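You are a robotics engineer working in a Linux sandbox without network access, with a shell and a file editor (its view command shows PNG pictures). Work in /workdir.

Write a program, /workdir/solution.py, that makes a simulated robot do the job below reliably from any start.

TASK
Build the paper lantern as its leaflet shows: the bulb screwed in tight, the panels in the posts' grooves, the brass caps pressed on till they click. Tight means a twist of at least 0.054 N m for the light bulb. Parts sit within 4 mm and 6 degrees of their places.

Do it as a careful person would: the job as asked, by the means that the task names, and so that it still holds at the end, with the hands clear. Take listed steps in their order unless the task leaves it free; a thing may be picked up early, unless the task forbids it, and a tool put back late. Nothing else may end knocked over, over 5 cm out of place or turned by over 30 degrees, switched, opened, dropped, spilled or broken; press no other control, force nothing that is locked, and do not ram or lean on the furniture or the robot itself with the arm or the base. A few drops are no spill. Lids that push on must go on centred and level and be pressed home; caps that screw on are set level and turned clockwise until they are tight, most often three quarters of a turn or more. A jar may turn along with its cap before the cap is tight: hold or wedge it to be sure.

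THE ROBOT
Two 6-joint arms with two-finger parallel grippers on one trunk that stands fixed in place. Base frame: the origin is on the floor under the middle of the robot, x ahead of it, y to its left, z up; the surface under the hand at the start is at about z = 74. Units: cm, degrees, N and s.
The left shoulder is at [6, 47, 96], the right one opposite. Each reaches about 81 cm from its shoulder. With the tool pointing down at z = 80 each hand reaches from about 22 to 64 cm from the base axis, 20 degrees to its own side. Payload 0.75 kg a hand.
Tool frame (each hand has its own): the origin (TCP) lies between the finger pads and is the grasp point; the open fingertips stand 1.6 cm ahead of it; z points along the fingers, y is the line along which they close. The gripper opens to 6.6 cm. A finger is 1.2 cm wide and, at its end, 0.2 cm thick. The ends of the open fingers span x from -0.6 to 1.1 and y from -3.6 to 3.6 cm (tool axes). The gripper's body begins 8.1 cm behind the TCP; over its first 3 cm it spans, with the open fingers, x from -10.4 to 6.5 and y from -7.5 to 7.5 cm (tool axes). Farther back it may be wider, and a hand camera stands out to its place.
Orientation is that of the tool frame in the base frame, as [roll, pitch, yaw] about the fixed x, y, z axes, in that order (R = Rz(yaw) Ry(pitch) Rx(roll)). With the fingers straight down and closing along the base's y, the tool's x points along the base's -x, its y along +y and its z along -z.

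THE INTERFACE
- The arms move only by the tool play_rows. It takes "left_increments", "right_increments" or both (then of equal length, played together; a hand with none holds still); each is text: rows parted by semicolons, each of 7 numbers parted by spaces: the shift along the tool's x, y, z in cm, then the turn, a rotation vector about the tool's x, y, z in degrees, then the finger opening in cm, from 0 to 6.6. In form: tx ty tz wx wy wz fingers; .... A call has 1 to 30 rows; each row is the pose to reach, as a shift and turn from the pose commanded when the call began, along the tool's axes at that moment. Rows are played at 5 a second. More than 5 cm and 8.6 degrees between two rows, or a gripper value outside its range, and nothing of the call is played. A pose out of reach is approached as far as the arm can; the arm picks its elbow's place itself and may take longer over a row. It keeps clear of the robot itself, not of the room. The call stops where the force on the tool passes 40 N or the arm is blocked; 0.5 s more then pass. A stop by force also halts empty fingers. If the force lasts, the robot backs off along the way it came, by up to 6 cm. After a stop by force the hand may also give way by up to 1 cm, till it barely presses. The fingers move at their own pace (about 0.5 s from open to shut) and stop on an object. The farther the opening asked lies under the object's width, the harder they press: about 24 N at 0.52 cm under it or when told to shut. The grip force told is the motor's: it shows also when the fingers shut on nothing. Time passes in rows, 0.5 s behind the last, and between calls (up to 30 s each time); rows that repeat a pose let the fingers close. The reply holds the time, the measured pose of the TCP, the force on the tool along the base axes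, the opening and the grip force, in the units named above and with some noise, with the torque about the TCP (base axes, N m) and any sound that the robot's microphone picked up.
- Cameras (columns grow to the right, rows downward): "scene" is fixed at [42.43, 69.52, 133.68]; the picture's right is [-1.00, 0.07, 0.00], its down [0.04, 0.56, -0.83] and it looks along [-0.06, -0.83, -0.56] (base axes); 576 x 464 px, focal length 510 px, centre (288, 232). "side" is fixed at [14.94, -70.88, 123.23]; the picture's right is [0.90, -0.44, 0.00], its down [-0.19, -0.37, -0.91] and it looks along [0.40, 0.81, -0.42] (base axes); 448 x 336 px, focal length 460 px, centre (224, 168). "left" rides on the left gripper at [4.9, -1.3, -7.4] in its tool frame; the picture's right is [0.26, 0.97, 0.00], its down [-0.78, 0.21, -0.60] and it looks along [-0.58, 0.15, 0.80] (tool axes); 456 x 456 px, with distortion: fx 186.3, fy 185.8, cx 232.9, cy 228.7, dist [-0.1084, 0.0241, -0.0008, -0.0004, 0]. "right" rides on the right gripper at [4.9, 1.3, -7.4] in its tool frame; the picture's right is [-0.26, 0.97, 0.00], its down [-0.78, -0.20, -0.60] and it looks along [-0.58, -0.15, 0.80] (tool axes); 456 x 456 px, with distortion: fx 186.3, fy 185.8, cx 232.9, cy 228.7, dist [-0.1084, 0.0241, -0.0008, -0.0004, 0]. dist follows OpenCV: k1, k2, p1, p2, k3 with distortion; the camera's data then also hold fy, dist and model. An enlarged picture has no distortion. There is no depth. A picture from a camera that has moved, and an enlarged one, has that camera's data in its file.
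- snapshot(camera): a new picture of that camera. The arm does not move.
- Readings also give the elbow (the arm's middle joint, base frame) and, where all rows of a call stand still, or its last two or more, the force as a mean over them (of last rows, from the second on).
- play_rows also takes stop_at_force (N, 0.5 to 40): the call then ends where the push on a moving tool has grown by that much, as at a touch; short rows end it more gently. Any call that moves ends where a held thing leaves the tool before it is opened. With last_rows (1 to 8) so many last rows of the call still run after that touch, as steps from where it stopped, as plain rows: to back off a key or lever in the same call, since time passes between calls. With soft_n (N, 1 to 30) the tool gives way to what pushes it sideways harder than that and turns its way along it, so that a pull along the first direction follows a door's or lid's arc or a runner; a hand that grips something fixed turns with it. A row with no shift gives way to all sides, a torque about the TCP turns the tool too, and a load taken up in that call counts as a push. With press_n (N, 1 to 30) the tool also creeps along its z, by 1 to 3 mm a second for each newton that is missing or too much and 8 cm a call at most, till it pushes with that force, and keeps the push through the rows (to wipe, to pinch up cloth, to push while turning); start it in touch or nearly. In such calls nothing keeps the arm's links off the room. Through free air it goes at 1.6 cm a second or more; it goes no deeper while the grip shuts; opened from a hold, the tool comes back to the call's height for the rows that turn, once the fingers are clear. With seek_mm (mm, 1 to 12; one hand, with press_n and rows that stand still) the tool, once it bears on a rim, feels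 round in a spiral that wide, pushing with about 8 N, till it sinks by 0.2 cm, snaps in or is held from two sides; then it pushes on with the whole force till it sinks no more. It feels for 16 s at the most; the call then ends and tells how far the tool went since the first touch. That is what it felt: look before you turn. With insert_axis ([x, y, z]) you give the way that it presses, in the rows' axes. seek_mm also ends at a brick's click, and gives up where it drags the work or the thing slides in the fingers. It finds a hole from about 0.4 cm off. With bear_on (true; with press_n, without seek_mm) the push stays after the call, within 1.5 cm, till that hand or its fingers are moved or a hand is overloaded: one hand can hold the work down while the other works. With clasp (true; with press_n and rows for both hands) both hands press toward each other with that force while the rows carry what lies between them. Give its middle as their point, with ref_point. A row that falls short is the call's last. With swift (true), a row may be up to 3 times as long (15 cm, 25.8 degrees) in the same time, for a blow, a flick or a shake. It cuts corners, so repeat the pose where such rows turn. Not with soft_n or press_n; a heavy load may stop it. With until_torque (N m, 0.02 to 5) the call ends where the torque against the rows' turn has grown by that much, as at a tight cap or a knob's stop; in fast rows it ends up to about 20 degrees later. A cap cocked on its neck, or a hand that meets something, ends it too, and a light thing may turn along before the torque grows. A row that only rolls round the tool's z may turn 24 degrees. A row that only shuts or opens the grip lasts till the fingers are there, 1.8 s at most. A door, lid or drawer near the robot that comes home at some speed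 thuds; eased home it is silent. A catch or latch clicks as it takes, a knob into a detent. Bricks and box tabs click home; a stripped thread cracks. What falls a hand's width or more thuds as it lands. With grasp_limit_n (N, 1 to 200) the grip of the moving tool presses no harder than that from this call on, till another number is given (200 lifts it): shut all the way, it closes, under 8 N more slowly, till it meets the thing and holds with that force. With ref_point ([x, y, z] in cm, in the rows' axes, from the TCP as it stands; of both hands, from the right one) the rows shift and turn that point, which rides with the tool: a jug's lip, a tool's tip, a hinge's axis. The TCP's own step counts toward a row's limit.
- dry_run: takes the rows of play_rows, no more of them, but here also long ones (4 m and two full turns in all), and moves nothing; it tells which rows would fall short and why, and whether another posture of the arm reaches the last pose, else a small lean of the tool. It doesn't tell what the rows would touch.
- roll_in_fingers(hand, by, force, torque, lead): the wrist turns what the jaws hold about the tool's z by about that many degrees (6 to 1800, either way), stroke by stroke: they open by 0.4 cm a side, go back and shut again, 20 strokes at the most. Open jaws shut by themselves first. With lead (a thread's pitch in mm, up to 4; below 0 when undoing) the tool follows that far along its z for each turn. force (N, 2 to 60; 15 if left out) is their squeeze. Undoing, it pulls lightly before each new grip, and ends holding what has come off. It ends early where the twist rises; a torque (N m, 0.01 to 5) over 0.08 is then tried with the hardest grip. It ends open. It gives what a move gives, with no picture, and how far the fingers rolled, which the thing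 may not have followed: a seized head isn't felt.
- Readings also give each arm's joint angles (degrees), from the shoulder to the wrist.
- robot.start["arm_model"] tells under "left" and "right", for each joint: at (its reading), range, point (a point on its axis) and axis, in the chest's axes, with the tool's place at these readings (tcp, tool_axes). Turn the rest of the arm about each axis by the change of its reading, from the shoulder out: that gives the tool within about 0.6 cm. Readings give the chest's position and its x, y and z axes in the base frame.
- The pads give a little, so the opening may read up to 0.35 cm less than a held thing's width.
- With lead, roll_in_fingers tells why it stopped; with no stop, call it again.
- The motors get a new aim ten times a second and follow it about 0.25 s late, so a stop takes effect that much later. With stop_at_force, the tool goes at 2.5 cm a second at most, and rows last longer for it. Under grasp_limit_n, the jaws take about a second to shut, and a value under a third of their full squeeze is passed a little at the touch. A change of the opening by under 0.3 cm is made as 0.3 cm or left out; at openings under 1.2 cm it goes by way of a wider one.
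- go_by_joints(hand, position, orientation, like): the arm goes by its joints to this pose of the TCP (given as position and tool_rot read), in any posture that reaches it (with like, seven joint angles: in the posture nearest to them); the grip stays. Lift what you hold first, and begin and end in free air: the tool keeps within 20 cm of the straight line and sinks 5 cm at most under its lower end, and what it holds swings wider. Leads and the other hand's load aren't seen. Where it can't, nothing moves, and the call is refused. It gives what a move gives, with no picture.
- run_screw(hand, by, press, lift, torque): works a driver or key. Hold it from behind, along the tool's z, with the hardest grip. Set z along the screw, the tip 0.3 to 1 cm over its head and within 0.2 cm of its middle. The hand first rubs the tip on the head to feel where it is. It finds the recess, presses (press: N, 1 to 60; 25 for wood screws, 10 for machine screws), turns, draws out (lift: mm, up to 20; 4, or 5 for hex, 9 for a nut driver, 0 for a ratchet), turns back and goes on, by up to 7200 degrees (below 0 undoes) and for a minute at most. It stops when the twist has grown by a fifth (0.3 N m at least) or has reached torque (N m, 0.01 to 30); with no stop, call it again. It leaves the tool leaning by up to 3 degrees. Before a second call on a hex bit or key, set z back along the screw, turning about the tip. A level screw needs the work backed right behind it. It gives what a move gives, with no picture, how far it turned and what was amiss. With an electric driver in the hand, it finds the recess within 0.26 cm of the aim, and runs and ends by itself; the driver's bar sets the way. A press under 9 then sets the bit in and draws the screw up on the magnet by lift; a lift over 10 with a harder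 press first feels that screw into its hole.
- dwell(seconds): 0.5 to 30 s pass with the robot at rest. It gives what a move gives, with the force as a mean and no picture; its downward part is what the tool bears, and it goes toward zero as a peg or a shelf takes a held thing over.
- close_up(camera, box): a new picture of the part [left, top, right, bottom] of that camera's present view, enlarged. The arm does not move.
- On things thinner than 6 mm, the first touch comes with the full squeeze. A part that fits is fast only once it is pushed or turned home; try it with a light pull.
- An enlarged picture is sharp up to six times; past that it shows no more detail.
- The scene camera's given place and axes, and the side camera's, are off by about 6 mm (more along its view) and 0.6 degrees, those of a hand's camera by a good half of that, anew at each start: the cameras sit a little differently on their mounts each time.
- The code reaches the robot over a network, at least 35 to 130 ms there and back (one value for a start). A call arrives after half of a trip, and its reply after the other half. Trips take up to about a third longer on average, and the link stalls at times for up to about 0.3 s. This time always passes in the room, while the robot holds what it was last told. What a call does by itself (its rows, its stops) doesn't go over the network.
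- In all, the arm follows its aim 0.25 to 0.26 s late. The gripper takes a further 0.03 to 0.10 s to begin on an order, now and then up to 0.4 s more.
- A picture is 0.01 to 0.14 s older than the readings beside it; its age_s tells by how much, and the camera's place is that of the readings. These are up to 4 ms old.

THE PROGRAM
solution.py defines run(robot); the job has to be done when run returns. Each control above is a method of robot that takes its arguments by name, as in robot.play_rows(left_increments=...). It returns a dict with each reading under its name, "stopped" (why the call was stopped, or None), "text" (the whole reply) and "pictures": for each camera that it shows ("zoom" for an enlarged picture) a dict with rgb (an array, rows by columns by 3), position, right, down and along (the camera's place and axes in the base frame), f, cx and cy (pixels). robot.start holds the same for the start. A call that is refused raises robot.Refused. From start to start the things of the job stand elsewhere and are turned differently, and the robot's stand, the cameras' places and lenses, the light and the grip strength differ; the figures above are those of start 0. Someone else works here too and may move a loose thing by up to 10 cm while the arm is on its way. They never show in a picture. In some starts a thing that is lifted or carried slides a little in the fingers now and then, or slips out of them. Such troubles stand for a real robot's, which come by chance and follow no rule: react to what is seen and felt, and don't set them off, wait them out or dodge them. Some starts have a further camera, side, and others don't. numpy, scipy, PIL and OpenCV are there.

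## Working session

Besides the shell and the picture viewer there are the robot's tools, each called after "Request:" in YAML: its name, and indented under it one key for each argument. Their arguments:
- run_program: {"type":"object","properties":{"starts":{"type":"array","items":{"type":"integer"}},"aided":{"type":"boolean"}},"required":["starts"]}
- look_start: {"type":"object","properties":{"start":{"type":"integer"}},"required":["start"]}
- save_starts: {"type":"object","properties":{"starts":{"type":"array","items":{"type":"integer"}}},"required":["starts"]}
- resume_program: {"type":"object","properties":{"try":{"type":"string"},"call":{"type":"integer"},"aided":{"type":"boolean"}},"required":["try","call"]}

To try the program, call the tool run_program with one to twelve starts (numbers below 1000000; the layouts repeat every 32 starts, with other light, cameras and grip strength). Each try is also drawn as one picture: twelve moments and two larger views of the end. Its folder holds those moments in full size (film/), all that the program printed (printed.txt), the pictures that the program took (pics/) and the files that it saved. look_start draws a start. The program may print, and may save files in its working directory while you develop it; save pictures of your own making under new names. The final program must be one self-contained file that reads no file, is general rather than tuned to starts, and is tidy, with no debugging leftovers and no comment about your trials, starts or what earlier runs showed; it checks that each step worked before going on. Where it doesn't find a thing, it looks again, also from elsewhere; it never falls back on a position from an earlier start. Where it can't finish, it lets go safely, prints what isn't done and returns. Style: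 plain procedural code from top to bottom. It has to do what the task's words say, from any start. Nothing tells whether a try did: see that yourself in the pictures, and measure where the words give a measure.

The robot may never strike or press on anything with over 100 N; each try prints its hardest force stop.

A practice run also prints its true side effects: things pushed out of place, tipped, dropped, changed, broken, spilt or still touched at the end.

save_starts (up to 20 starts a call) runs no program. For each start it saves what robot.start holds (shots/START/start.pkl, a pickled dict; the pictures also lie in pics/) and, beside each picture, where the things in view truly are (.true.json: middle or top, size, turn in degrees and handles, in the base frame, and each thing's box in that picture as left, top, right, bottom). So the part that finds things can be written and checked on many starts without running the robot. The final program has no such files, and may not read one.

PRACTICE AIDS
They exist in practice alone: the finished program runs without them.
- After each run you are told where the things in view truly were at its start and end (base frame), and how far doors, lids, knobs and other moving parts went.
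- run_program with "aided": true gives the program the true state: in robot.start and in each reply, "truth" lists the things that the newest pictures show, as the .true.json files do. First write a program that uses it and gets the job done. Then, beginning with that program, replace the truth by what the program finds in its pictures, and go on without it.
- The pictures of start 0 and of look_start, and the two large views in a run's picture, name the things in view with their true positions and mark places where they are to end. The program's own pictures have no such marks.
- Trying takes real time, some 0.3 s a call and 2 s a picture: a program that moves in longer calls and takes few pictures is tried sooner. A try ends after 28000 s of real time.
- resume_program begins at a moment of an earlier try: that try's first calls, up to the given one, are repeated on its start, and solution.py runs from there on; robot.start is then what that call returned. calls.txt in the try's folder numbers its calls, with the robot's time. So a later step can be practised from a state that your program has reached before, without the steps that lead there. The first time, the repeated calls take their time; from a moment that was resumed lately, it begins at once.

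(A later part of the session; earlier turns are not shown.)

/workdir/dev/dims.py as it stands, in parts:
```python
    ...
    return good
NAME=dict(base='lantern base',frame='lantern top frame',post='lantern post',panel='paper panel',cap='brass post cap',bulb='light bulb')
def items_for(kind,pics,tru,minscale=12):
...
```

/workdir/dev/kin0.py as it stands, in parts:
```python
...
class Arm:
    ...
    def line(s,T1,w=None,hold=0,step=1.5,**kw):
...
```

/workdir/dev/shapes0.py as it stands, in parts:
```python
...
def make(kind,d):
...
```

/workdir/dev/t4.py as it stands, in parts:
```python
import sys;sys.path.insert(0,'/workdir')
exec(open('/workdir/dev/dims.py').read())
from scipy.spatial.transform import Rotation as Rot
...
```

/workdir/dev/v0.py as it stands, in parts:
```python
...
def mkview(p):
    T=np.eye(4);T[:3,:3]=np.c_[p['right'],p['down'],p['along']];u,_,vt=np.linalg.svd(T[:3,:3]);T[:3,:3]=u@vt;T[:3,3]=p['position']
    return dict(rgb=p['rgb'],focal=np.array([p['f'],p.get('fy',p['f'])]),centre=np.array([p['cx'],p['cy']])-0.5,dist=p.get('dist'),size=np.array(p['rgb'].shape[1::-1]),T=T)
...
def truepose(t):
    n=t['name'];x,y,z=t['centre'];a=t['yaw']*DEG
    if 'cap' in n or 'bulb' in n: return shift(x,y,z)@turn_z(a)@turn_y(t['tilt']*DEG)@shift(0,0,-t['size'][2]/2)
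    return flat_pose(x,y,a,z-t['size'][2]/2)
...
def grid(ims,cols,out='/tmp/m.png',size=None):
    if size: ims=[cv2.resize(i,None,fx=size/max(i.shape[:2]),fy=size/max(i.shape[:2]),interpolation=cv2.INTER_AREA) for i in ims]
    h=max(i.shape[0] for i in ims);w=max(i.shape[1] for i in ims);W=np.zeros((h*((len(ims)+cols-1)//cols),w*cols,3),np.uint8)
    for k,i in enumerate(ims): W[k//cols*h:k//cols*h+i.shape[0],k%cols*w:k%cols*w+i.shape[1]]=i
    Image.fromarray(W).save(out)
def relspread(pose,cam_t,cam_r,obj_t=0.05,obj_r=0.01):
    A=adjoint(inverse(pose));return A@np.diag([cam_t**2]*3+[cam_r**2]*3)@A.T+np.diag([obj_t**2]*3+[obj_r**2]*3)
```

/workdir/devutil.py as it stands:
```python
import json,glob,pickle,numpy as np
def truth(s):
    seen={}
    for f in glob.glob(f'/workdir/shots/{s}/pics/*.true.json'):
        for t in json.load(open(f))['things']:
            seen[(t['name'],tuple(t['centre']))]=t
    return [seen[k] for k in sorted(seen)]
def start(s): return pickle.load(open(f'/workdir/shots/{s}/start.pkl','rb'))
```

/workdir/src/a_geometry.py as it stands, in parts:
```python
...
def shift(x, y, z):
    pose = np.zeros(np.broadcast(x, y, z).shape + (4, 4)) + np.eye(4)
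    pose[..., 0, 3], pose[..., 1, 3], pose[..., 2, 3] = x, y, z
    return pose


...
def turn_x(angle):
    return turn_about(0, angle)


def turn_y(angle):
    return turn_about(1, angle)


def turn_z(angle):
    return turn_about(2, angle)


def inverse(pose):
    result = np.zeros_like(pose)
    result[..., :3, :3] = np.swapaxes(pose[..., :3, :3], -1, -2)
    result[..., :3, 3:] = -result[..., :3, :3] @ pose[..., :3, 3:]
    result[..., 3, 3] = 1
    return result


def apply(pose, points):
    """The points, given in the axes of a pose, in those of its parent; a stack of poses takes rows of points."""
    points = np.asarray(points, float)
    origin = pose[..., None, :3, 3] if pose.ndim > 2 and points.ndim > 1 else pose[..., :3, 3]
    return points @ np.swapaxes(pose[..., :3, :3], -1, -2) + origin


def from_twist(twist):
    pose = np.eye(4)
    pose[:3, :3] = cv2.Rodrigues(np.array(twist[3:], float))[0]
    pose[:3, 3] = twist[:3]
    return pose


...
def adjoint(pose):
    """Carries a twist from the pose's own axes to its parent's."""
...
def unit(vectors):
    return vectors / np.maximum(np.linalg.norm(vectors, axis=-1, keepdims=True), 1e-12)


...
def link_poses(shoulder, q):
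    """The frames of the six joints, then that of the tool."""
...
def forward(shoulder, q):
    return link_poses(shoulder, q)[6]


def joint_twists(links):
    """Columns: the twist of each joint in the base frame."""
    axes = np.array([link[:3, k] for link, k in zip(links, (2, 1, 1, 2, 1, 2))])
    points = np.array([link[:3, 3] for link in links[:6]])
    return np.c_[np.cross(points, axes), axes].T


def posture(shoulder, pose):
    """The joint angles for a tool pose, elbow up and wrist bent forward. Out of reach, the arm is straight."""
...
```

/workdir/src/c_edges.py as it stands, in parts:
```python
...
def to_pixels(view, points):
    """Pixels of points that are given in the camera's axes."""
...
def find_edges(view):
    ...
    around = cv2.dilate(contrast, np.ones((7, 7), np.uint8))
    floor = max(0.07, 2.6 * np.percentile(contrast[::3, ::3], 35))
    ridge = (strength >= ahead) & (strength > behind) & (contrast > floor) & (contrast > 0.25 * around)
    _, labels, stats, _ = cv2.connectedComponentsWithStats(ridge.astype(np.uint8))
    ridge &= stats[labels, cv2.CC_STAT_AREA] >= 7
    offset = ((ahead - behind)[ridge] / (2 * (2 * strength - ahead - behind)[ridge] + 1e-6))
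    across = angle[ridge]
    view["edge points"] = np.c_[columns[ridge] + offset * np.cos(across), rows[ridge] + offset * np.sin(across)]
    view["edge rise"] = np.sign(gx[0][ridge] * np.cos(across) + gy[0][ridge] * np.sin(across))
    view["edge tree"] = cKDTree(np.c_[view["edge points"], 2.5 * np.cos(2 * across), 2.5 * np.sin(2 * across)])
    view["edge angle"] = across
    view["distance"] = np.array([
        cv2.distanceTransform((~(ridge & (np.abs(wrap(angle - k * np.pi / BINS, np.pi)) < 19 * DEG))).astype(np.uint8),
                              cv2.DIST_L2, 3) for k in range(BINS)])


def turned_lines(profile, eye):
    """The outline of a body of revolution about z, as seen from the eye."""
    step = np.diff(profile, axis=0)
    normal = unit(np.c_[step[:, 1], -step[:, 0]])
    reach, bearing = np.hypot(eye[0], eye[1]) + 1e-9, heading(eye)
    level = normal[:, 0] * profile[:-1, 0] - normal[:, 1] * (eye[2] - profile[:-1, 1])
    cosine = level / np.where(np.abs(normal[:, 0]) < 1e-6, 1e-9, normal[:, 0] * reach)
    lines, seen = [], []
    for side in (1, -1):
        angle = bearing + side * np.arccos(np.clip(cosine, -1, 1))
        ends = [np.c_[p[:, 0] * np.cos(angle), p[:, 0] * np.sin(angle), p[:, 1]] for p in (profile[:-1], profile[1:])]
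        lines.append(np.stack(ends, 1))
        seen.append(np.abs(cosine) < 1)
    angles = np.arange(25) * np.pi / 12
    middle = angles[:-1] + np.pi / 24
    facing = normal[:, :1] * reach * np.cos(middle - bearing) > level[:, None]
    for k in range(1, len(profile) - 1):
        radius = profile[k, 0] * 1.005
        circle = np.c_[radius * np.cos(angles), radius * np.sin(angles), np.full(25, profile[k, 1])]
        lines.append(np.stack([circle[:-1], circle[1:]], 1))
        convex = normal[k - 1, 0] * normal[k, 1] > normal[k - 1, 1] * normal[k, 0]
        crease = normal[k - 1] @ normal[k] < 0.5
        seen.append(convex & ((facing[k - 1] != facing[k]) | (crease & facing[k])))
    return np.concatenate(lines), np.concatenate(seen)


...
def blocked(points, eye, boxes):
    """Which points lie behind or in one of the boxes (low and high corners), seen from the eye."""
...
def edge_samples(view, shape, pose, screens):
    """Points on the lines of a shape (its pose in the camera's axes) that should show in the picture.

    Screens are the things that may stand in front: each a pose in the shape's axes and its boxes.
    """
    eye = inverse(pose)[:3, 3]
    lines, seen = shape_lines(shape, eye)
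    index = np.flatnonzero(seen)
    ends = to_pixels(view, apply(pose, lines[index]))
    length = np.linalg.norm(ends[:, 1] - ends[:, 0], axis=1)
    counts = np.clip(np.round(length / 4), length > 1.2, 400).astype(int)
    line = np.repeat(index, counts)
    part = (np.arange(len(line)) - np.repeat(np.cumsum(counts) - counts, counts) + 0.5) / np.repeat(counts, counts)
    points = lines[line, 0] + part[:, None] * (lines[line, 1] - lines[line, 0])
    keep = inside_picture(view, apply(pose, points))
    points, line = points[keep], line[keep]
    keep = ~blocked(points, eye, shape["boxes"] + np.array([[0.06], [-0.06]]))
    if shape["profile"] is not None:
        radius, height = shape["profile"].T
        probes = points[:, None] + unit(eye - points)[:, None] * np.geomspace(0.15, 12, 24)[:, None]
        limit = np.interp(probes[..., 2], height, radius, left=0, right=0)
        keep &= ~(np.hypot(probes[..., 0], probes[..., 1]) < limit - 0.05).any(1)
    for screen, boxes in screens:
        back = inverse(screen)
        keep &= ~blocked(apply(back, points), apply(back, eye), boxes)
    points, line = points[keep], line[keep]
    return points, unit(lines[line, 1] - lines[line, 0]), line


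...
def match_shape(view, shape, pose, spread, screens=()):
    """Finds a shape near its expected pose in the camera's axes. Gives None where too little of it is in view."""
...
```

View /tmp/m.png

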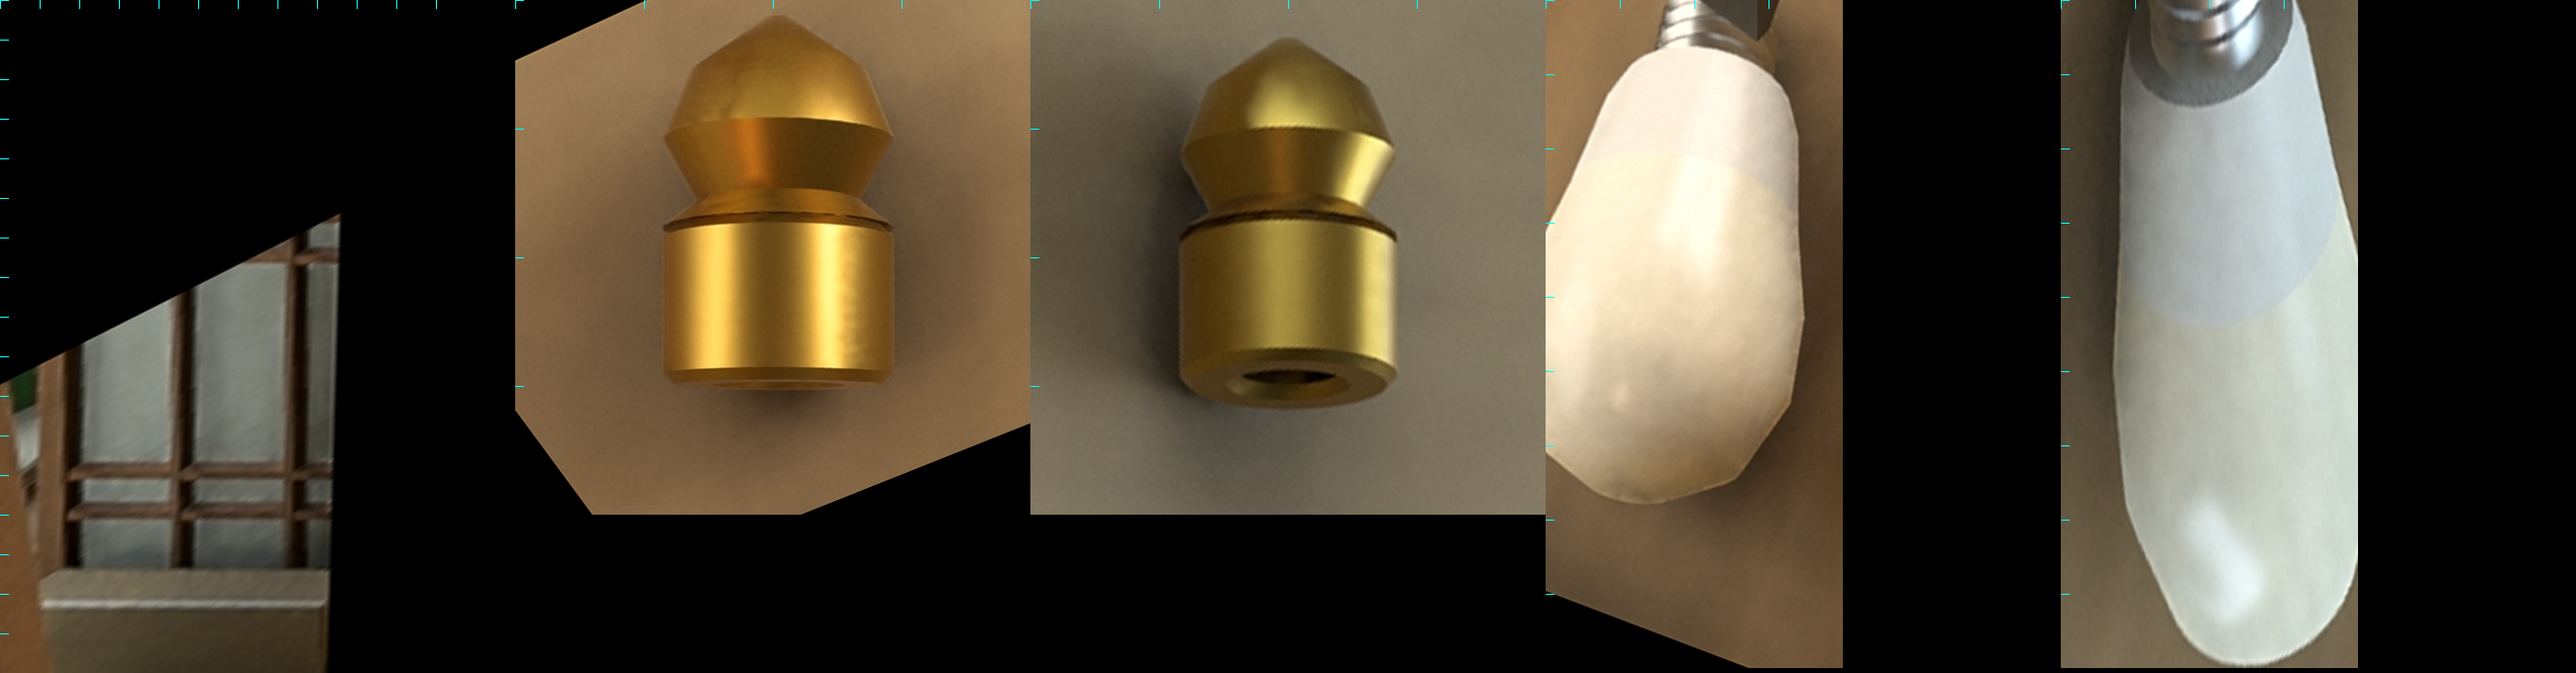

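```bash
cd /workdir; ls runs/003_start0 runs/004_start0; head -c 2500 runs/004_start0/printed.txt; echo; head -c 1500 runs/004_start0/calls.txt; tail -n 25 runs/004_start0/solution.py 2>/dev/null
```

```text
runs/003_start0:
calls.txt
film
film.png
pics
printed.txt
solution.py

runs/004_start0:
calls.txt
film
film.png
jl.pkl
pics
printed.txt
solution.py

1 2.6 s play_rows
2 3.4 s play_rows
3 4.2 s play_rows
4 5.1 s play_rows
5 5.9 s play_rows
6 6.7 s play_rows
7 7.6 s play_rows
8 8.4 s play_rows
9 9.2 s play_rows
10 10.1 s play_rows
11 10.9 s play_rows
12 11.7 s play_rows
13 12.5 s play_rows
14 13.3 s play_rows
15 14.2 s play_rows
16 15.0 s play_rows
17 15.8 s play_rows
18 16.6 s play_rows
19 17.5 s play_rows
20 18.3 s play_rows
21 19.1 s play_rows
22 19.9 s play_rows
23 20.8 s play_rows
24 21.6 s play_rows
25 22.4 s play_rows
26 23.2 s play_rows
27 24.0 s play_rows
28 24.9 s play_rows
29 25.7 s play_rows
30 26.6 s play_rows
31 27.4 s play_rows
32 28.2 s play_rows
33 29.1 s play_rows
34 29.9 s play_rows
35 30.7 s play_rows
36 31.5 s play_rows
37 32.4 s play_rows
38 33.2 s play_rows
39 34.0 s play_rows
40 34.8 s play_rows
41 35.6 s play_rows
42 36.4 s play_rows
43 37.3 s play_rows
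44 38.1 s play_rows
45 39.0 s play_rows
46 39.8 s play_rows
47 40.6 s play_rows
48 41.5 s play_rows
49 42.3 s play_rows
50 43.2 s play_rows
51 44.0 s play_rows
52 44.8 s play_rows
53 45.6 s play_rows
54 46.5 s play_rows
55 47.3 s play_rows
56 48.1 s play_rows
57 49.0 s play_rows
58 49.8 s play_rows
59 50.7 s play_rows
60 51.7 s play_rows
61 52.5 s play_rows
62 53.4 s play_rows
63 54.2 s play_rows
64 55.0 s play_rows
65 55.9 s play_rows
66 56.7 s play_rows
67 57.5 s play_rows
68 58.4 s play_rows
69 59.2 s play_rows
70 60.0 s play_rows
71 60.9 s play_rows
72 61.7 s play_rows
73 62.5 s play_rows
74 63.4 s play_rows
75 64.2 s play_rows
76 65.0 s play_row        h=s.h;s.r=r;s.T=pose(r[h+'_position'],r[h+'_tool_rot']);s.qm=ik(h,s.T,s.q)
        s.log.append((s.q.copy(),s.qm,qread(h,r),r[h+'_force'],r['time_s'],r['stopped']));return r
    def line(s,T1,w=None,hold=0,step=1.5,**kw):
        h=s.h
        if w is not None: s.w=w
        T0=fk(h,s.q);D=np.linalg.inv(T0)@T1;rv=Rot.from_matrix(D[:3,:3]).as_rotvec()
        n=int(max(1,np.ceil(np.linalg.norm(D[:3,3])/step),np.ceil(np.degrees(np.linalg.norm(rv))/6)))
        Ts=[];q=s.q
        for k in range(1,n+1):
            E=np.eye(4);E[:3,3]=D[:3,3]*k/n;E[:3,:3]=Rot.from_rotvec(rv*k/n).as_matrix();Ts.append(T0@E);q=ik(h,Ts[-1],q)
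        r=s.play(T0,Ts+[T1]*hold,**kw);s.q=q;return s.rec(r)
def tool(p,az,tilt,flip=False):
    # fingers point down, leaning by tilt toward azimuth az
    T=tr(*p)@rz(np.radians(az))@ry(np.radians(180-tilt))
    return T@rz(np.pi) if flip else T
def run(robot):
    A=Arm(robot,'right')
    out={}
    for name,T in (('a',tool([40,-15,100],40,0)),('b',tool([50,-5,98],45,50))):
        q0=ik('right',T,A.q);A.goq(q0);A.log=[]
        for j in range(6):
            for d in [3,0,-3,0]+list(np.arange(1,9)*0.04)+list(0.32-np.arange(1,16)*0.1)+[0]:
                q=q0.copy();q[j]+=np.radians(d);A.goq(q)
        out[name]=(q0,A.log)
    pickle.dump(out,open('jl.pkl','wb'))
```

```bash
cd /workdir; python - <<'EOF'
import pickle,numpy as np
np.set_printoptions(precision=2,suppress=True,linewidth=250)
o=pickle.load(open('runs/004_start0/jl.pkl','rb'))
for n,(q0,log) in o.items():
    c=np.degrees(np.array([l[0] for l in log])-q0);m=np.degrees(np.array([l[1] for l in log])-q0)
    print(n,np.degrees(q0));print('cmd',c[:28,0])
    for j in range(6): print(j,' ',m[28*j:28*j+28,j])
    print('cross during j=0',m[:28].std(0),'j=3',m[84:112].std(0))
EOF
```

```text
a [43.26 21.94 71.16 -0.   86.89  3.26]
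cmd [ 3.    0.   -3.    0.    0.04  0.08  0.12  0.16  0.2   0.24  0.28  0.32  0.22  0.12  0.02 -0.08 -0.18 -0.28 -0.38 -0.48 -0.58 -0.68 -0.78 -0.88 -0.98 -1.08 -1.18  0.  ]
0   [ 3.01 -0.3  -3.06  0.06  0.06  0.06  0.04  0.04  0.04  0.06  0.06  0.06  0.06  0.06  0.06  0.06 -0.01 -0.14 -0.26 -0.44 -0.44 -0.51 -0.53 -0.64 -0.73 -0.81 -1.01 -0.19]
1   [ 1.87  0.85 -2.24 -1.05 -0.66 -0.67 -0.67 -0.67 -0.67 -0.48 -0.46 -0.49 -0.48 -0.49 -0.47 -0.49 -0.48 -0.48 -0.48 -0.48 -0.48 -0.47 -0.47 -0.52 -0.52 -0.47 -0.47 -0.52]
2   [ 3.17  0.88 -1.79  0.08  0.35  0.35  0.35  0.46  0.7   0.7   0.72  0.73  0.73  0.73  0.75  0.67  0.6   0.56  0.52  0.1   0.01 -0.06 -0.19 -0.32 -0.31 -0.37 -0.45  0.2 ]
3   [ 2.98  0.68 -2.33  0.09  0.19  0.28  0.28  0.28  0.28  0.28  0.28  0.28  0.28  0.28  0.28  0.28  0.28  0.08  0.08  0.08  0.08 -0.22 -0.22 -0.22 -0.41 -0.41 -0.41  0.39]
4   [ 2.09 -0.04 -2.95 -0.59 -0.49 -0.49 -0.51 -0.51 -0.51 -0.51 -0.51  0.31  0.32 -0.05 -0.05 -0.05 -0.28 -0.28 -0.28 -0.66 -0.66 -0.66 -1.1  -1.1  -1.1  -1.32 -1.31 -0.84]
5   [ 2.31 -0.01 -3.22 -0.3  -0.3  -0.3  -0.3  -0.3  -0.3  -0.3  -0.3  -0.3  -0.3  -0.3  -0.3  -0.3  -0.3  -0.3  -0.6  -0.6  -0.6  -0.7  -1.   -1.   -1.   -1.   -1.4  -0.5 ]
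cross during j=0 [0.87 0.04 0.08 0.04 0.04 0.06] j=3 [0.01 0.03 0.08 0.76 0.06 0.03]
b [43.22 23.37 86.78  4.01 19.91 -4.91]
cmd [ 3.    0.   -3.    0.    0.04  0.08  0.12  0.16  0.2   0.24  0.28  0.32  0.22  0.12  0.02 -0.08 -0.18 -0.28 -0.38 -0.48 -0.58 -0.68 -0.78 -0.88 -0.98 -1.08 -1.18  0.  ]
0   [ 2.99 -0.16 -3.36 -0.04 -0.03 -0.03 -0.03  0.07  0.08  0.07  0.07  0.04  0.09  0.01 -0.   -0.02 -0.18 -0.3  -0.47 -0.48 -0.56 -0.55 -0.74 -0.95 -0.95 -1.07 -1.14 -0.23]
1   [ 1.9   0.77 -2.25 -1.09 -1.03 -1.03 -0.81 -0.71 -0.66 -0.62 -0.62 -0.58 -0.5  -0.51 -0.5  -0.52 -0.52 -0.52 -0.52 -0.51 -0.51 -0.49 -0.48 -0.48 -0.5  -0.53 -0.53 -0.51]
2   [ 3.22  1.26 -1.67  0.37  0.47  0.47  0.54  0.64  0.64  0.59  0.59  0.59  0.58  0.63  0.63  0.61  0.41  0.33  0.15  0.19  0.19  0.04 -0.03 -0.14 -0.45 -0.54 -0.46  0.27]
3   [ 4.16  1.55 -1.35  1.19  0.94  0.94  0.94  0.94  0.94  0.94  0.94  0.94  1.48  1.54  1.54  1.54  1.04  0.59  0.59  0.59  0.59  2.37  2.07  2.07  1.59  1.32  1.32  1.4 ]
4   [ 2.52  0.28 -2.82 -0.36 -0.3  -0.3  -0.3  -0.3  -0.1  -0.1  -0.13 -0.13 -0.13 -0.13  0.12 -0.1  -0.1  -0.3  -0.39 -0.39 -0.6  -0.6  -0.62 -0.84 -0.86 -0.86 -1.2  -0.89]
5   [ 1.9  -0.35 -3.27 -1.29 -1.17 -1.22 -1.2  -1.2  -1.2  -1.2  -1.1  -1.1  -1.1  -1.1  -1.1  -1.1  -1.1  -1.1  -1.1  -2.45 -2.42 -2.42 -2.08 -2.08 -1.87 -1.47 -1.47 -1.05]
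cross during j=0 [0.93 0.05 0.06 0.6  0.12 0.63] j=3 [0.04 0.02 0.1  0.86 0.16 0.63]
```

```bash
cd /workdir; cat > src/b_shapes.py <<'EOF'


# ---------------------------------------------------------------- the shapes of the parts
# A shape has lines (two ends and the normals of the two faces that meet there), perhaps the profile
# of a turned body, and boxes (low and high corner) that it fills. Each part stands on its z = 0.

CORNERS = np.array([(1, 1), (-1, 1), (-1, -1), (1, -1)])
PITCH = 5.44
BASE_TOP, HOLE_FLOOR, SOCKET_TOP = 2.8, 0.8, 4.78
POST_SHOULDER, POST_TIP = 15.48, 17.6
PANEL_HALF, PANEL_HEIGHT = 4.9, 13.4
PLATE, HANDLE_LOW, HANDLE_TOP = 1.0, 3.22, 4.63
POST_TOP = HOLE_FLOOR + POST_SHOULDER


def outline(points, normal):
    points = np.array(points, float)
    return [(start, end, normal, normal) for start, end in zip(points, np.roll(points, -1, 0))]


def circle(x, y, z, radius, normal=Z):
    angles = np.arange(20) * np.pi / 10
    return outline([(x + 1.008 * radius * np.cos(a), y + 1.008 * radius * np.sin(a), z) for a in angles], normal)


def prism(points, low, high):
    """The edges of an upright prism whose cross-section runs anticlockwise."""
    points = np.c_[points, np.zeros(len(points))]
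    ends = np.roll(points, -1, 0)
    normals = unit(np.cross(ends - points, Z))
    lines = []
    for start, end, normal, before in zip(points, ends, normals, np.roll(normals, 1, 0)):
        lines.append((start + high * Z, end + high * Z, normal, Z))
        lines.append((start + low * Z, end + low * Z, normal, -Z))
        if np.cross(before, normal)[2] > 0:
            lines.append((start + low * Z, start + high * Z, before, normal))
    return lines


def block(x, y, low, high):
    return (-x, -y, low), (x, y, high)


def make_shape(lines, boxes, profile=None, turned_boxes=()):
    return {"lines": np.array(lines, float).reshape(-1, 4, 3), "solid": np.array(boxes, float).reshape(-1, 2, 3),
            "profile": None if profile is None else np.array(profile, float),
            "boxes": np.array(list(boxes) + list(turned_boxes), float).reshape(-1, 2, 3)}


def base_shape():
    lines = prism(7.0 * CORNERS, 0.035, 2.71) + circle(0, 0, SOCKET_TOP, 0.935)
    for corner in CORNERS:
        lines += outline(np.c_[PITCH * corner + 0.84 * CORNERS, [BASE_TOP] * 4], Z)
    socket = [(1.59, BASE_TOP), (1.59, SOCKET_TOP - 0.05), (0.9, SOCKET_TOP - 0.05)]
    return make_shape(lines, [block(7, 7, 0, BASE_TOP - 0.03)], socket, [block(1.5, 1.5, BASE_TOP, SOCKET_TOP)])


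def post_shape():
    """The grooves face the post's own +x and +y."""
    half = [(0.8, -0.8), (0.8, -0.303), (0.4, -0.303), (0.4, 0.303), (0.8, 0.303)]
    section = half + [(0.8, 0.8)] + [(y, x) for x, y in half[::-1]] + [(-0.8, -0.8)]
    pin = [(0.355, POST_SHOULDER), (0.355, 17.1), (0.164, POST_TIP), (0, POST_TIP)]
    return make_shape(prism(section, 0, POST_SHOULDER), [block(0.8, 0.8, 0, POST_SHOULDER)], pin,
                      [block(0.33, 0.33, POST_SHOULDER, POST_TIP)])


def panel_shape():
    lines = prism(CORNERS * (PANEL_HALF, 0.25), 0, PANEL_HEIGHT)
    for side in (1, -1):
        lines += outline([(4.3 * a, 0.25 * side, PANEL_HEIGHT / 2 + 6.08 * b) for a, b in CORNERS], side * Y)
    return make_shape(lines, [block(PANEL_HALF, 0.25, 0, PANEL_HEIGHT)])


def frame_shape():
    """The handle runs along the frame's own x."""
    lines = prism(6.7 * CORNERS, 0, PLATE) + prism(4.125 * CORNERS[::-1], 0, PLATE)
    lines += prism(CORNERS * (5.74, 0.61), HANDLE_LOW, HANDLE_TOP)
    boxes = [block(5.74, 0.61, HANDLE_LOW, HANDLE_TOP)]
    for a, b in CORNERS:
        lines += circle(PITCH * a, PITCH * b, PLATE, 0.425) + circle(PITCH * a, PITCH * b, 0, 0.425, -Z)
    for low, high in ((4.125, 6.7), (-6.7, -4.125)):
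        boxes += [((low, -6.7, 0), (high, 6.7, PLATE)), ((-6.7, low, 0), (6.7, high, PLATE)),
                  ((low + 0.5, -0.5, PLATE), (high - 0.5, 0.5, HANDLE_LOW))]
    return make_shape(lines, boxes)


def cap_shape():
    profile = [(0, 0), (0.76, 0), (0.85, 0.09), (0.85, 1.19), (0.6, 1.39), (0.85, 1.85), (0.62, 2.34), (0.05, 2.71),
               (0, 2.71)]
    return make_shape(circle(0, 0, 0, 0.49, -Z), [], profile, [block(0.8, 0.8, 0, 2.6)])


def bulb_shape():
    profile = [(0, 0), (0.4, 0), (0.75, 0.3), (0.75, 1.6), (1.15, 1.6), (1.5, 3.3), (1.75, 5.1), (1.55, 6.25),
               (0.85, 7.05), (0, 7.3)]
    return make_shape([], [], profile, [block(0.75, 0.75, 0, 1.6), block(1.35, 1.35, 1.6, 3.3),
                                        block(1.65, 1.65, 3.3, 7.2)])


SHAPES = {"base": base_shape(), "post": post_shape(), "panel": panel_shape(), "frame": frame_shape(),
          "cap": cap_shape(), "bulb": bulb_shape(),
          "post rack": make_shape([], [block(2.2, 11.2, 0, 2.2)]),
          "panel rack": make_shape([], [block(9, 5.6, 0, 0.4), block(7.6, 4.1, 0.4, 3.0)])}


def kind_of(name):
    return name.rstrip("0123456789 ")


def shape_of(name):
    return SHAPES[kind_of(name)]


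# ---------------------------------------------------------------- the shape of an arm

FINGER = np.array([((-0.5, 0, 0.4), (1.0, 0.5, 1.6)), ((-1.0, 0, -1.0), (1.6, 1.0, 0.4)),
                   ((-1.7, 0, -2.8), (2.3, 1.6, -1.0)), ((-2.4, 0, -8.1), (3.2, 2.4, -2.8))])
HAND_BODY = np.array([((-2.5, -7.5, -11.2), (3.2, 7.5, -8.1)), ((-3, -3, -18), (3.5, 3, -11.2)),
                      ((-10.8, -2.6, -15), (-2.5, 2.6, -9))])
CAMERA_STALK = np.array([((3.2, 0.2, -10), (6.3, 2.4, -6.4))])
ARM_LINKS = {1: [((-2.5, -3.5, 0), (2.5, 3.5, 30)), ((-2.5, -3.5, 27), (9, 3.5, 33))],
             2: [((-2.6, -3.3, 0), (2.6, 3.3, 30))], 4: [((-2.8, -3, -2.5), (2.8, 3, 4))]}


def mirrored(boxes):
    return np.sort(boxes * (1, -1, 1), axis=1)


def finger_boxes(opening):
    finger = FINGER + Y * opening / 2
    return np.concatenate([finger, mirrored(finger)])


def body_boxes(hand):
    return np.concatenate([HAND_BODY, CAMERA_STALK if hand == "right" else mirrored(CAMERA_STALK)])


def arm_bodies(hand, links, opening):
    """The arm as bodies: each a pose with the boxes that it carries."""
    return ([(links[k], np.array(boxes, float)) for k, boxes in ARM_LINKS.items()]
            + [(links[6], body_boxes(hand)), (links[6], finger_boxes(opening))])
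EOF
python - <<'EOF'
s=open('/workdir/src/c_edges.py').read()
s=s.replace('''    view["edge rise"] = np.sign(gx[0][ridge] * np.cos(across) + gy[0][ridge] * np.sin(across))\n''','')
s=s.replace('keep = ~blocked(points, eye, shape["boxes"] + np.array([[0.06], [-0.06]]))','keep = ~blocked(points, eye, shape["solid"] + np.array([[0.06], [-0.06]]))')
s=s.replace("circle = np.c_[radius","rim = np.c_[radius").replace("np.stack([circle[:-1], circle[1:]], 1)","np.stack([rim[:-1], rim[1:]], 1)")
open('/workdir/src/c_edges.py','w').write(s)
EOF
cat > src/d_estimate.py <<'EOF'


# ---------------------------------------------------------------- where things are: one Kalman filter for all
# Each frame (a shoulder, a camera, a part) has a pose on its parent and six places in the covariance.
# A hand's frame follows from its joints: their readings, a fixed offset and a small passing slack.

SLACK = 0.1 * DEG
JOINT_OFFSETS = DEG * np.array([1.2, 1.0, 0.8, 3.5, 1.5, 1.5])
PICTURE_DOUBT = np.diag([0.008 ** 2] * 3 + [(0.04 * DEG) ** 2] * 3)


def doubt(shifts, turns_deg, axes=np.eye(4)):
    """A covariance of a twist, from standard deviations along and about the given axes."""
    sizes = np.r_[np.ones(3) * shifts, np.ones(3) * turns_deg * DEG]
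    return adjoint(axes) @ np.diag(sizes ** 2) @ adjoint(axes).T


def slot(cell, name):
    first = 6 * cell["slots"].setdefault(name, len(cell["slots"]))
    return slice(first, first + 6)


def set_doubt(cell, name, covariance):
    place = slot(cell, name)
    cell["doubt"][place, :] = cell["doubt"][:, place] = 0
    cell["doubt"][place, place] = covariance


def loosen(cell, name, covariance):
    cell["doubt"][slot(cell, name), slot(cell, name)] += covariance


def set_frame(cell, name, pose, covariance, parent=None):
    cell["poses"][name], cell["parents"][name] = pose, parent
    set_doubt(cell, name, covariance)


def forget(cell, name):
    del cell["poses"][name], cell["parents"][name]


def copy_of(cell):
    """A cell that can be changed without changing this one."""
    return dict(cell, doubt=cell["doubt"].copy(), arms={hand: dict(cell["arms"][hand]) for hand in HANDS},
                **{key: dict(cell[key]) for key in ("poses", "parents", "slots", "angles")})


def parts(cell, *kinds):
    return [name for name in cell["poses"] if kind_of(name) in (kinds or SHAPES)]


def joints(cell, hand):
    return cell["arms"][hand]["read"] + cell["angles"][hand + " offsets"] + cell["angles"][hand + " slack"]


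def shoulder(cell, hand):
    return cell["poses"][hand + " shoulder"]


def pose_of(cell, name):
    if name is None:
        return np.eye(4)
    if name in HANDS:
        return forward(shoulder(cell, name), joints(cell, name))
    return pose_of(cell, cell["parents"][name]) @ cell["poses"][name]


def sensitivity(cell, name):
    """How the frame moves, as a twist in the base frame, with each entry of the filter."""
    if name is None:
        return np.zeros((6, len(cell["doubt"])))
    if name in HANDS:
        result = sensitivity(cell, name + " shoulder")
        twists = joint_twists(link_poses(shoulder(cell, name), joints(cell, name)))
        result[:, slot(cell, name + " offsets")] = result[:, slot(cell, name + " slack")] = twists
        return result
    result = sensitivity(cell, cell["parents"][name])
    result[:, slot(cell, name)] += adjoint(pose_of(cell, name))
    return result


def relation(cell, seen_from, name):
    """The pose of one frame in the axes of another, and its sensitivity as a twist in its own axes."""
    pose = pose_of(cell, name)
    rows = adjoint(inverse(pose)) @ (sensitivity(cell, name) - sensitivity(cell, seen_from))
    return inverse(pose_of(cell, seen_from)) @ pose, rows


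def point_doubt(cell, seen_from, name, points):
    """The largest standard deviation of any of the points on one frame against another frame."""
    rows = relation(cell, seen_from, name)[1]
    spread = rows @ cell["doubt"] @ rows.T
    levers = [adjoint(shift(*-np.array(point, float)))[:3] for point in points]
    return np.sqrt(max(np.linalg.eigvalsh(lever @ spread @ lever.T)[-1] for lever in levers))


def absorb(cell, rows, spread, information, twist=np.zeros(6)):
    """Takes in what was learned about a relation: its likeliest twist, and the information gained on it."""
    gain = cell["doubt"] @ rows.T @ np.linalg.inv(spread)
    cell["doubt"] -= gain @ (spread - np.linalg.inv(np.linalg.inv(spread) + information)) @ gain.T
    step = gain @ twist
    cell["doubt"] = (cell["doubt"] + cell["doubt"].T) / 2 + np.diag((0.04 * step) ** 2)
    if twist.any():
        for name in cell["poses"]:
            cell["poses"][name] = cell["poses"][name] @ from_twist(step[slot(cell, name)])
        for name in cell["angles"]:
            cell["angles"][name] = cell["angles"][name] + step[slot(cell, name)]


def set_reading(cell, hand, read):
    """New joint readings. The farther a joint has turned, the less is known of its slack."""
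    arm, place = cell["arms"][hand], slot(cell, hand + " slack")
    kept = np.exp(-np.abs(read - arm["read"]) / (15 * DEG))
    arm["read"] = read
    cell["angles"][hand + " slack"] = cell["angles"][hand + " slack"] * kept
    cell["doubt"][place, :] *= kept[:, None]
    cell["doubt"][:, place] *= kept
    loosen(cell, hand + " slack", np.diag((1 - kept ** 2) * SLACK ** 2))


def read_pose(reply, hand):
    roll, pitch, yaw = np.array(reply[hand + "_tool_rot"]) * DEG
    return shift(*reply[hand + "_position"]) @ turn_z(yaw) @ turn_y(pitch) @ turn_x(roll)


def note(cell, reply):
    """Takes the readings from a reply of the robot."""
    for hand in HANDS:
        set_reading(cell, hand, posture(SHOULDER[hand], read_pose(reply, hand)))
        cell["arms"][hand].update(width=reply[hand + "_width"], force=np.array(reply[hand + "_force"]))
    return reply


def given_pose(picture):
    pose = shift(*picture["position"])
    left, _, right = np.linalg.svd(np.c_[picture["right"], picture["down"], picture["along"]])
    pose[:3, :3] = left @ right
    return pose


def make_view(camera, picture):
    return {"camera": camera, "rgb": picture["rgb"], "dist": picture.get("dist"),
            "focal": np.array([picture["f"], picture.get("fy", picture["f"])]),
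            "centre": np.array([picture["cx"], picture["cy"]]) - 0.5, "size": np.array(picture["rgb"].shape[1::-1])}


def start_cell(robot):
    cell = {"robot": robot, "doubt": np.zeros((216, 216)), "slots": {}, "poses": {}, "parents": {}, "angles": {},
            "arms": {}, "lenses": {}, "scenery": [], "random": np.random.default_rng(1)}
    for hand in HANDS:
        tool = read_pose(robot.start, hand)
        cell["arms"][hand] = {"read": posture(SHOULDER[hand], tool), "aim": tool, "opening": 6.6, "holds": None,
                              "way": np.ones(6)}
        set_frame(cell, hand + " shoulder", SHOULDER[hand], doubt(0.45, 0.6))
        for name, sizes in ((" offsets", JOINT_OFFSETS), (" slack", np.full(6, SLACK))):
            cell["angles"][hand + name] = np.zeros(6)
            set_doubt(cell, hand + name, np.diag(sizes ** 2))
    for name, picture in robot.start["pictures"].items():
        camera = name + " camera"
        cell["lenses"][camera] = make_view(camera, picture)
        if name in HANDS:
            mount = inverse(read_pose(robot.start, name)) @ given_pose(picture)
            set_frame(cell, camera, mount, doubt((0.35, 0.35, 0.6), 0.35), name)
        else:
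            set_frame(cell, camera, given_pose(picture), doubt((0.6, 0.6, 1.3), 0.6))
    note(cell, robot.start)
    return cell
EOF
python - <<'EOF'
import sys;sys.path.insert(0,'/workdir')
exec(open('/workdir/dev/dims.py').read())
# top-down rectification and board geometry from a fixed camera
from devutil import start
ims=[]
for s in (3,7):
    st=start(s);v=mkview(st['pictures']['scene']);off=np.array([-5,-5])
    t=[t for t in truth(s) if t['name']=='lantern base'][0];pose=inverse(v['T'])@truepose(t)
    f=match_shape(v,make('base',DIM['base']),pose,relspread(pose,0.7,0.6*DEG));C=pose@from_twist(f['twist'])@inverse(truepose(t))
    S=8;xs=np.arange(15,95,1/S);ys=np.arange(60,-60,-1/S)
    for z in (74,):
        P=np.stack(np.broadcast_arrays(xs[None,:]+off[0],ys[:,None]+off[1],z),-1)
        px=to_pixels(v,apply(C,P.reshape(-1,3))).reshape(P.shape[:2]+(2,)).astype(np.float32)
        im=cv2.remap(v['rgb'],px[...,0],px[...,1],cv2.INTER_CUBIC)
        for x in range(20,95,10): cv2.line(im,((x-15)*S,0),((x-15)*S,2000),(0,255,255));cv2.putText(im,str(x),((x-15)*S,12),0,0.4,(255,0,0))
        for y in range(-50,60,10): cv2.line(im,(0,(60-y)*S),(2000,(60-y)*S),(0,255,255));cv2.putText(im,str(y),(0,(60-y)*S),0,0.4,(255,0,0))
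        ims.append(im)
grid(ims,2)
EOF
```

```text
(no output)
```

View /tmp/m.png

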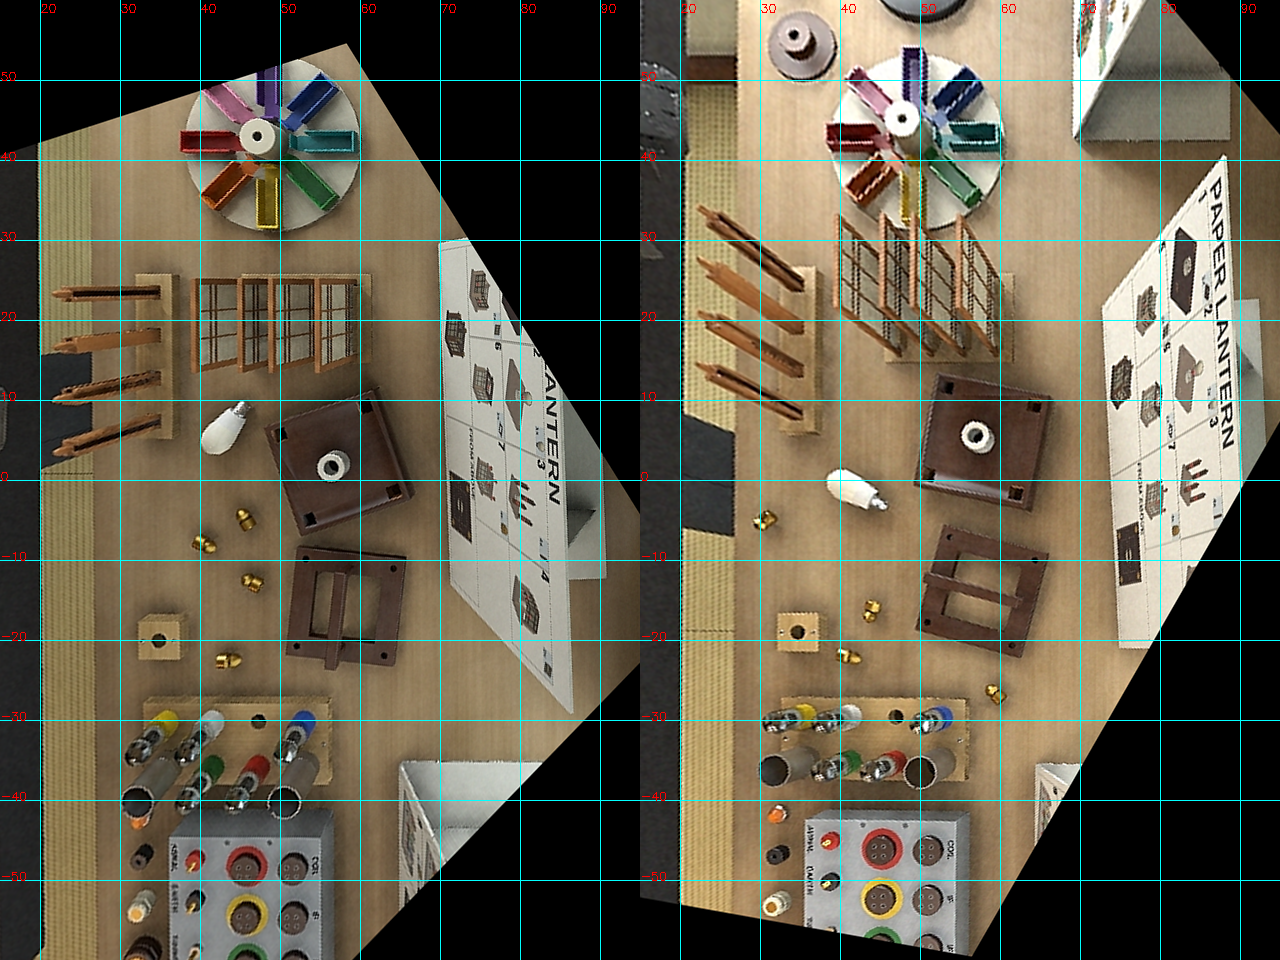

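```bash
cd /workdir; python - <<'EOF'
import sys;sys.path.insert(0,'/workdir')
exec(open('/workdir/dev/dims.py').read())
from devutil import start
ims=[]
def ln(im,v,a,b,c):
    P=np.linspace(a,b,60);Q=apply(inverse(v['T']),P);px=to_pixels(v,Q)
    for p,q in zip(px,Q):
        if q[2]>2: cv2.circle(im,tuple(np.round(p).astype(int)),1,c,-1)
for s,cam,off in ((0,'scene',(0,0)),(3,'scene',(-5,-5)),(1,'scene',(0,-20)),(8,'scene',(0,-20)),(2,'scene',(0,0)),(5,'scene',(0,5))):
    st=start(s);v=mkview(st['pictures'][cam]);im=v['rgb'].copy()
    ln(im,v,(22,-60,83.3),(22,60,83.3),(255,0,0));ln(im,v,(18,-60,83.3),(18,60,83.3),(0,255,0));ln(im,v,(18,-60,78),(18,60,78),(0,255,255))
    x=69+off[0]
    for y in (-20,0,20): ln(im,v,(x,y+off[1],74),(x+12,y+off[1],100),(255,0,255))
    ims.append(im)
grid(ims,3)
EOF
```

```text
(no output)
```

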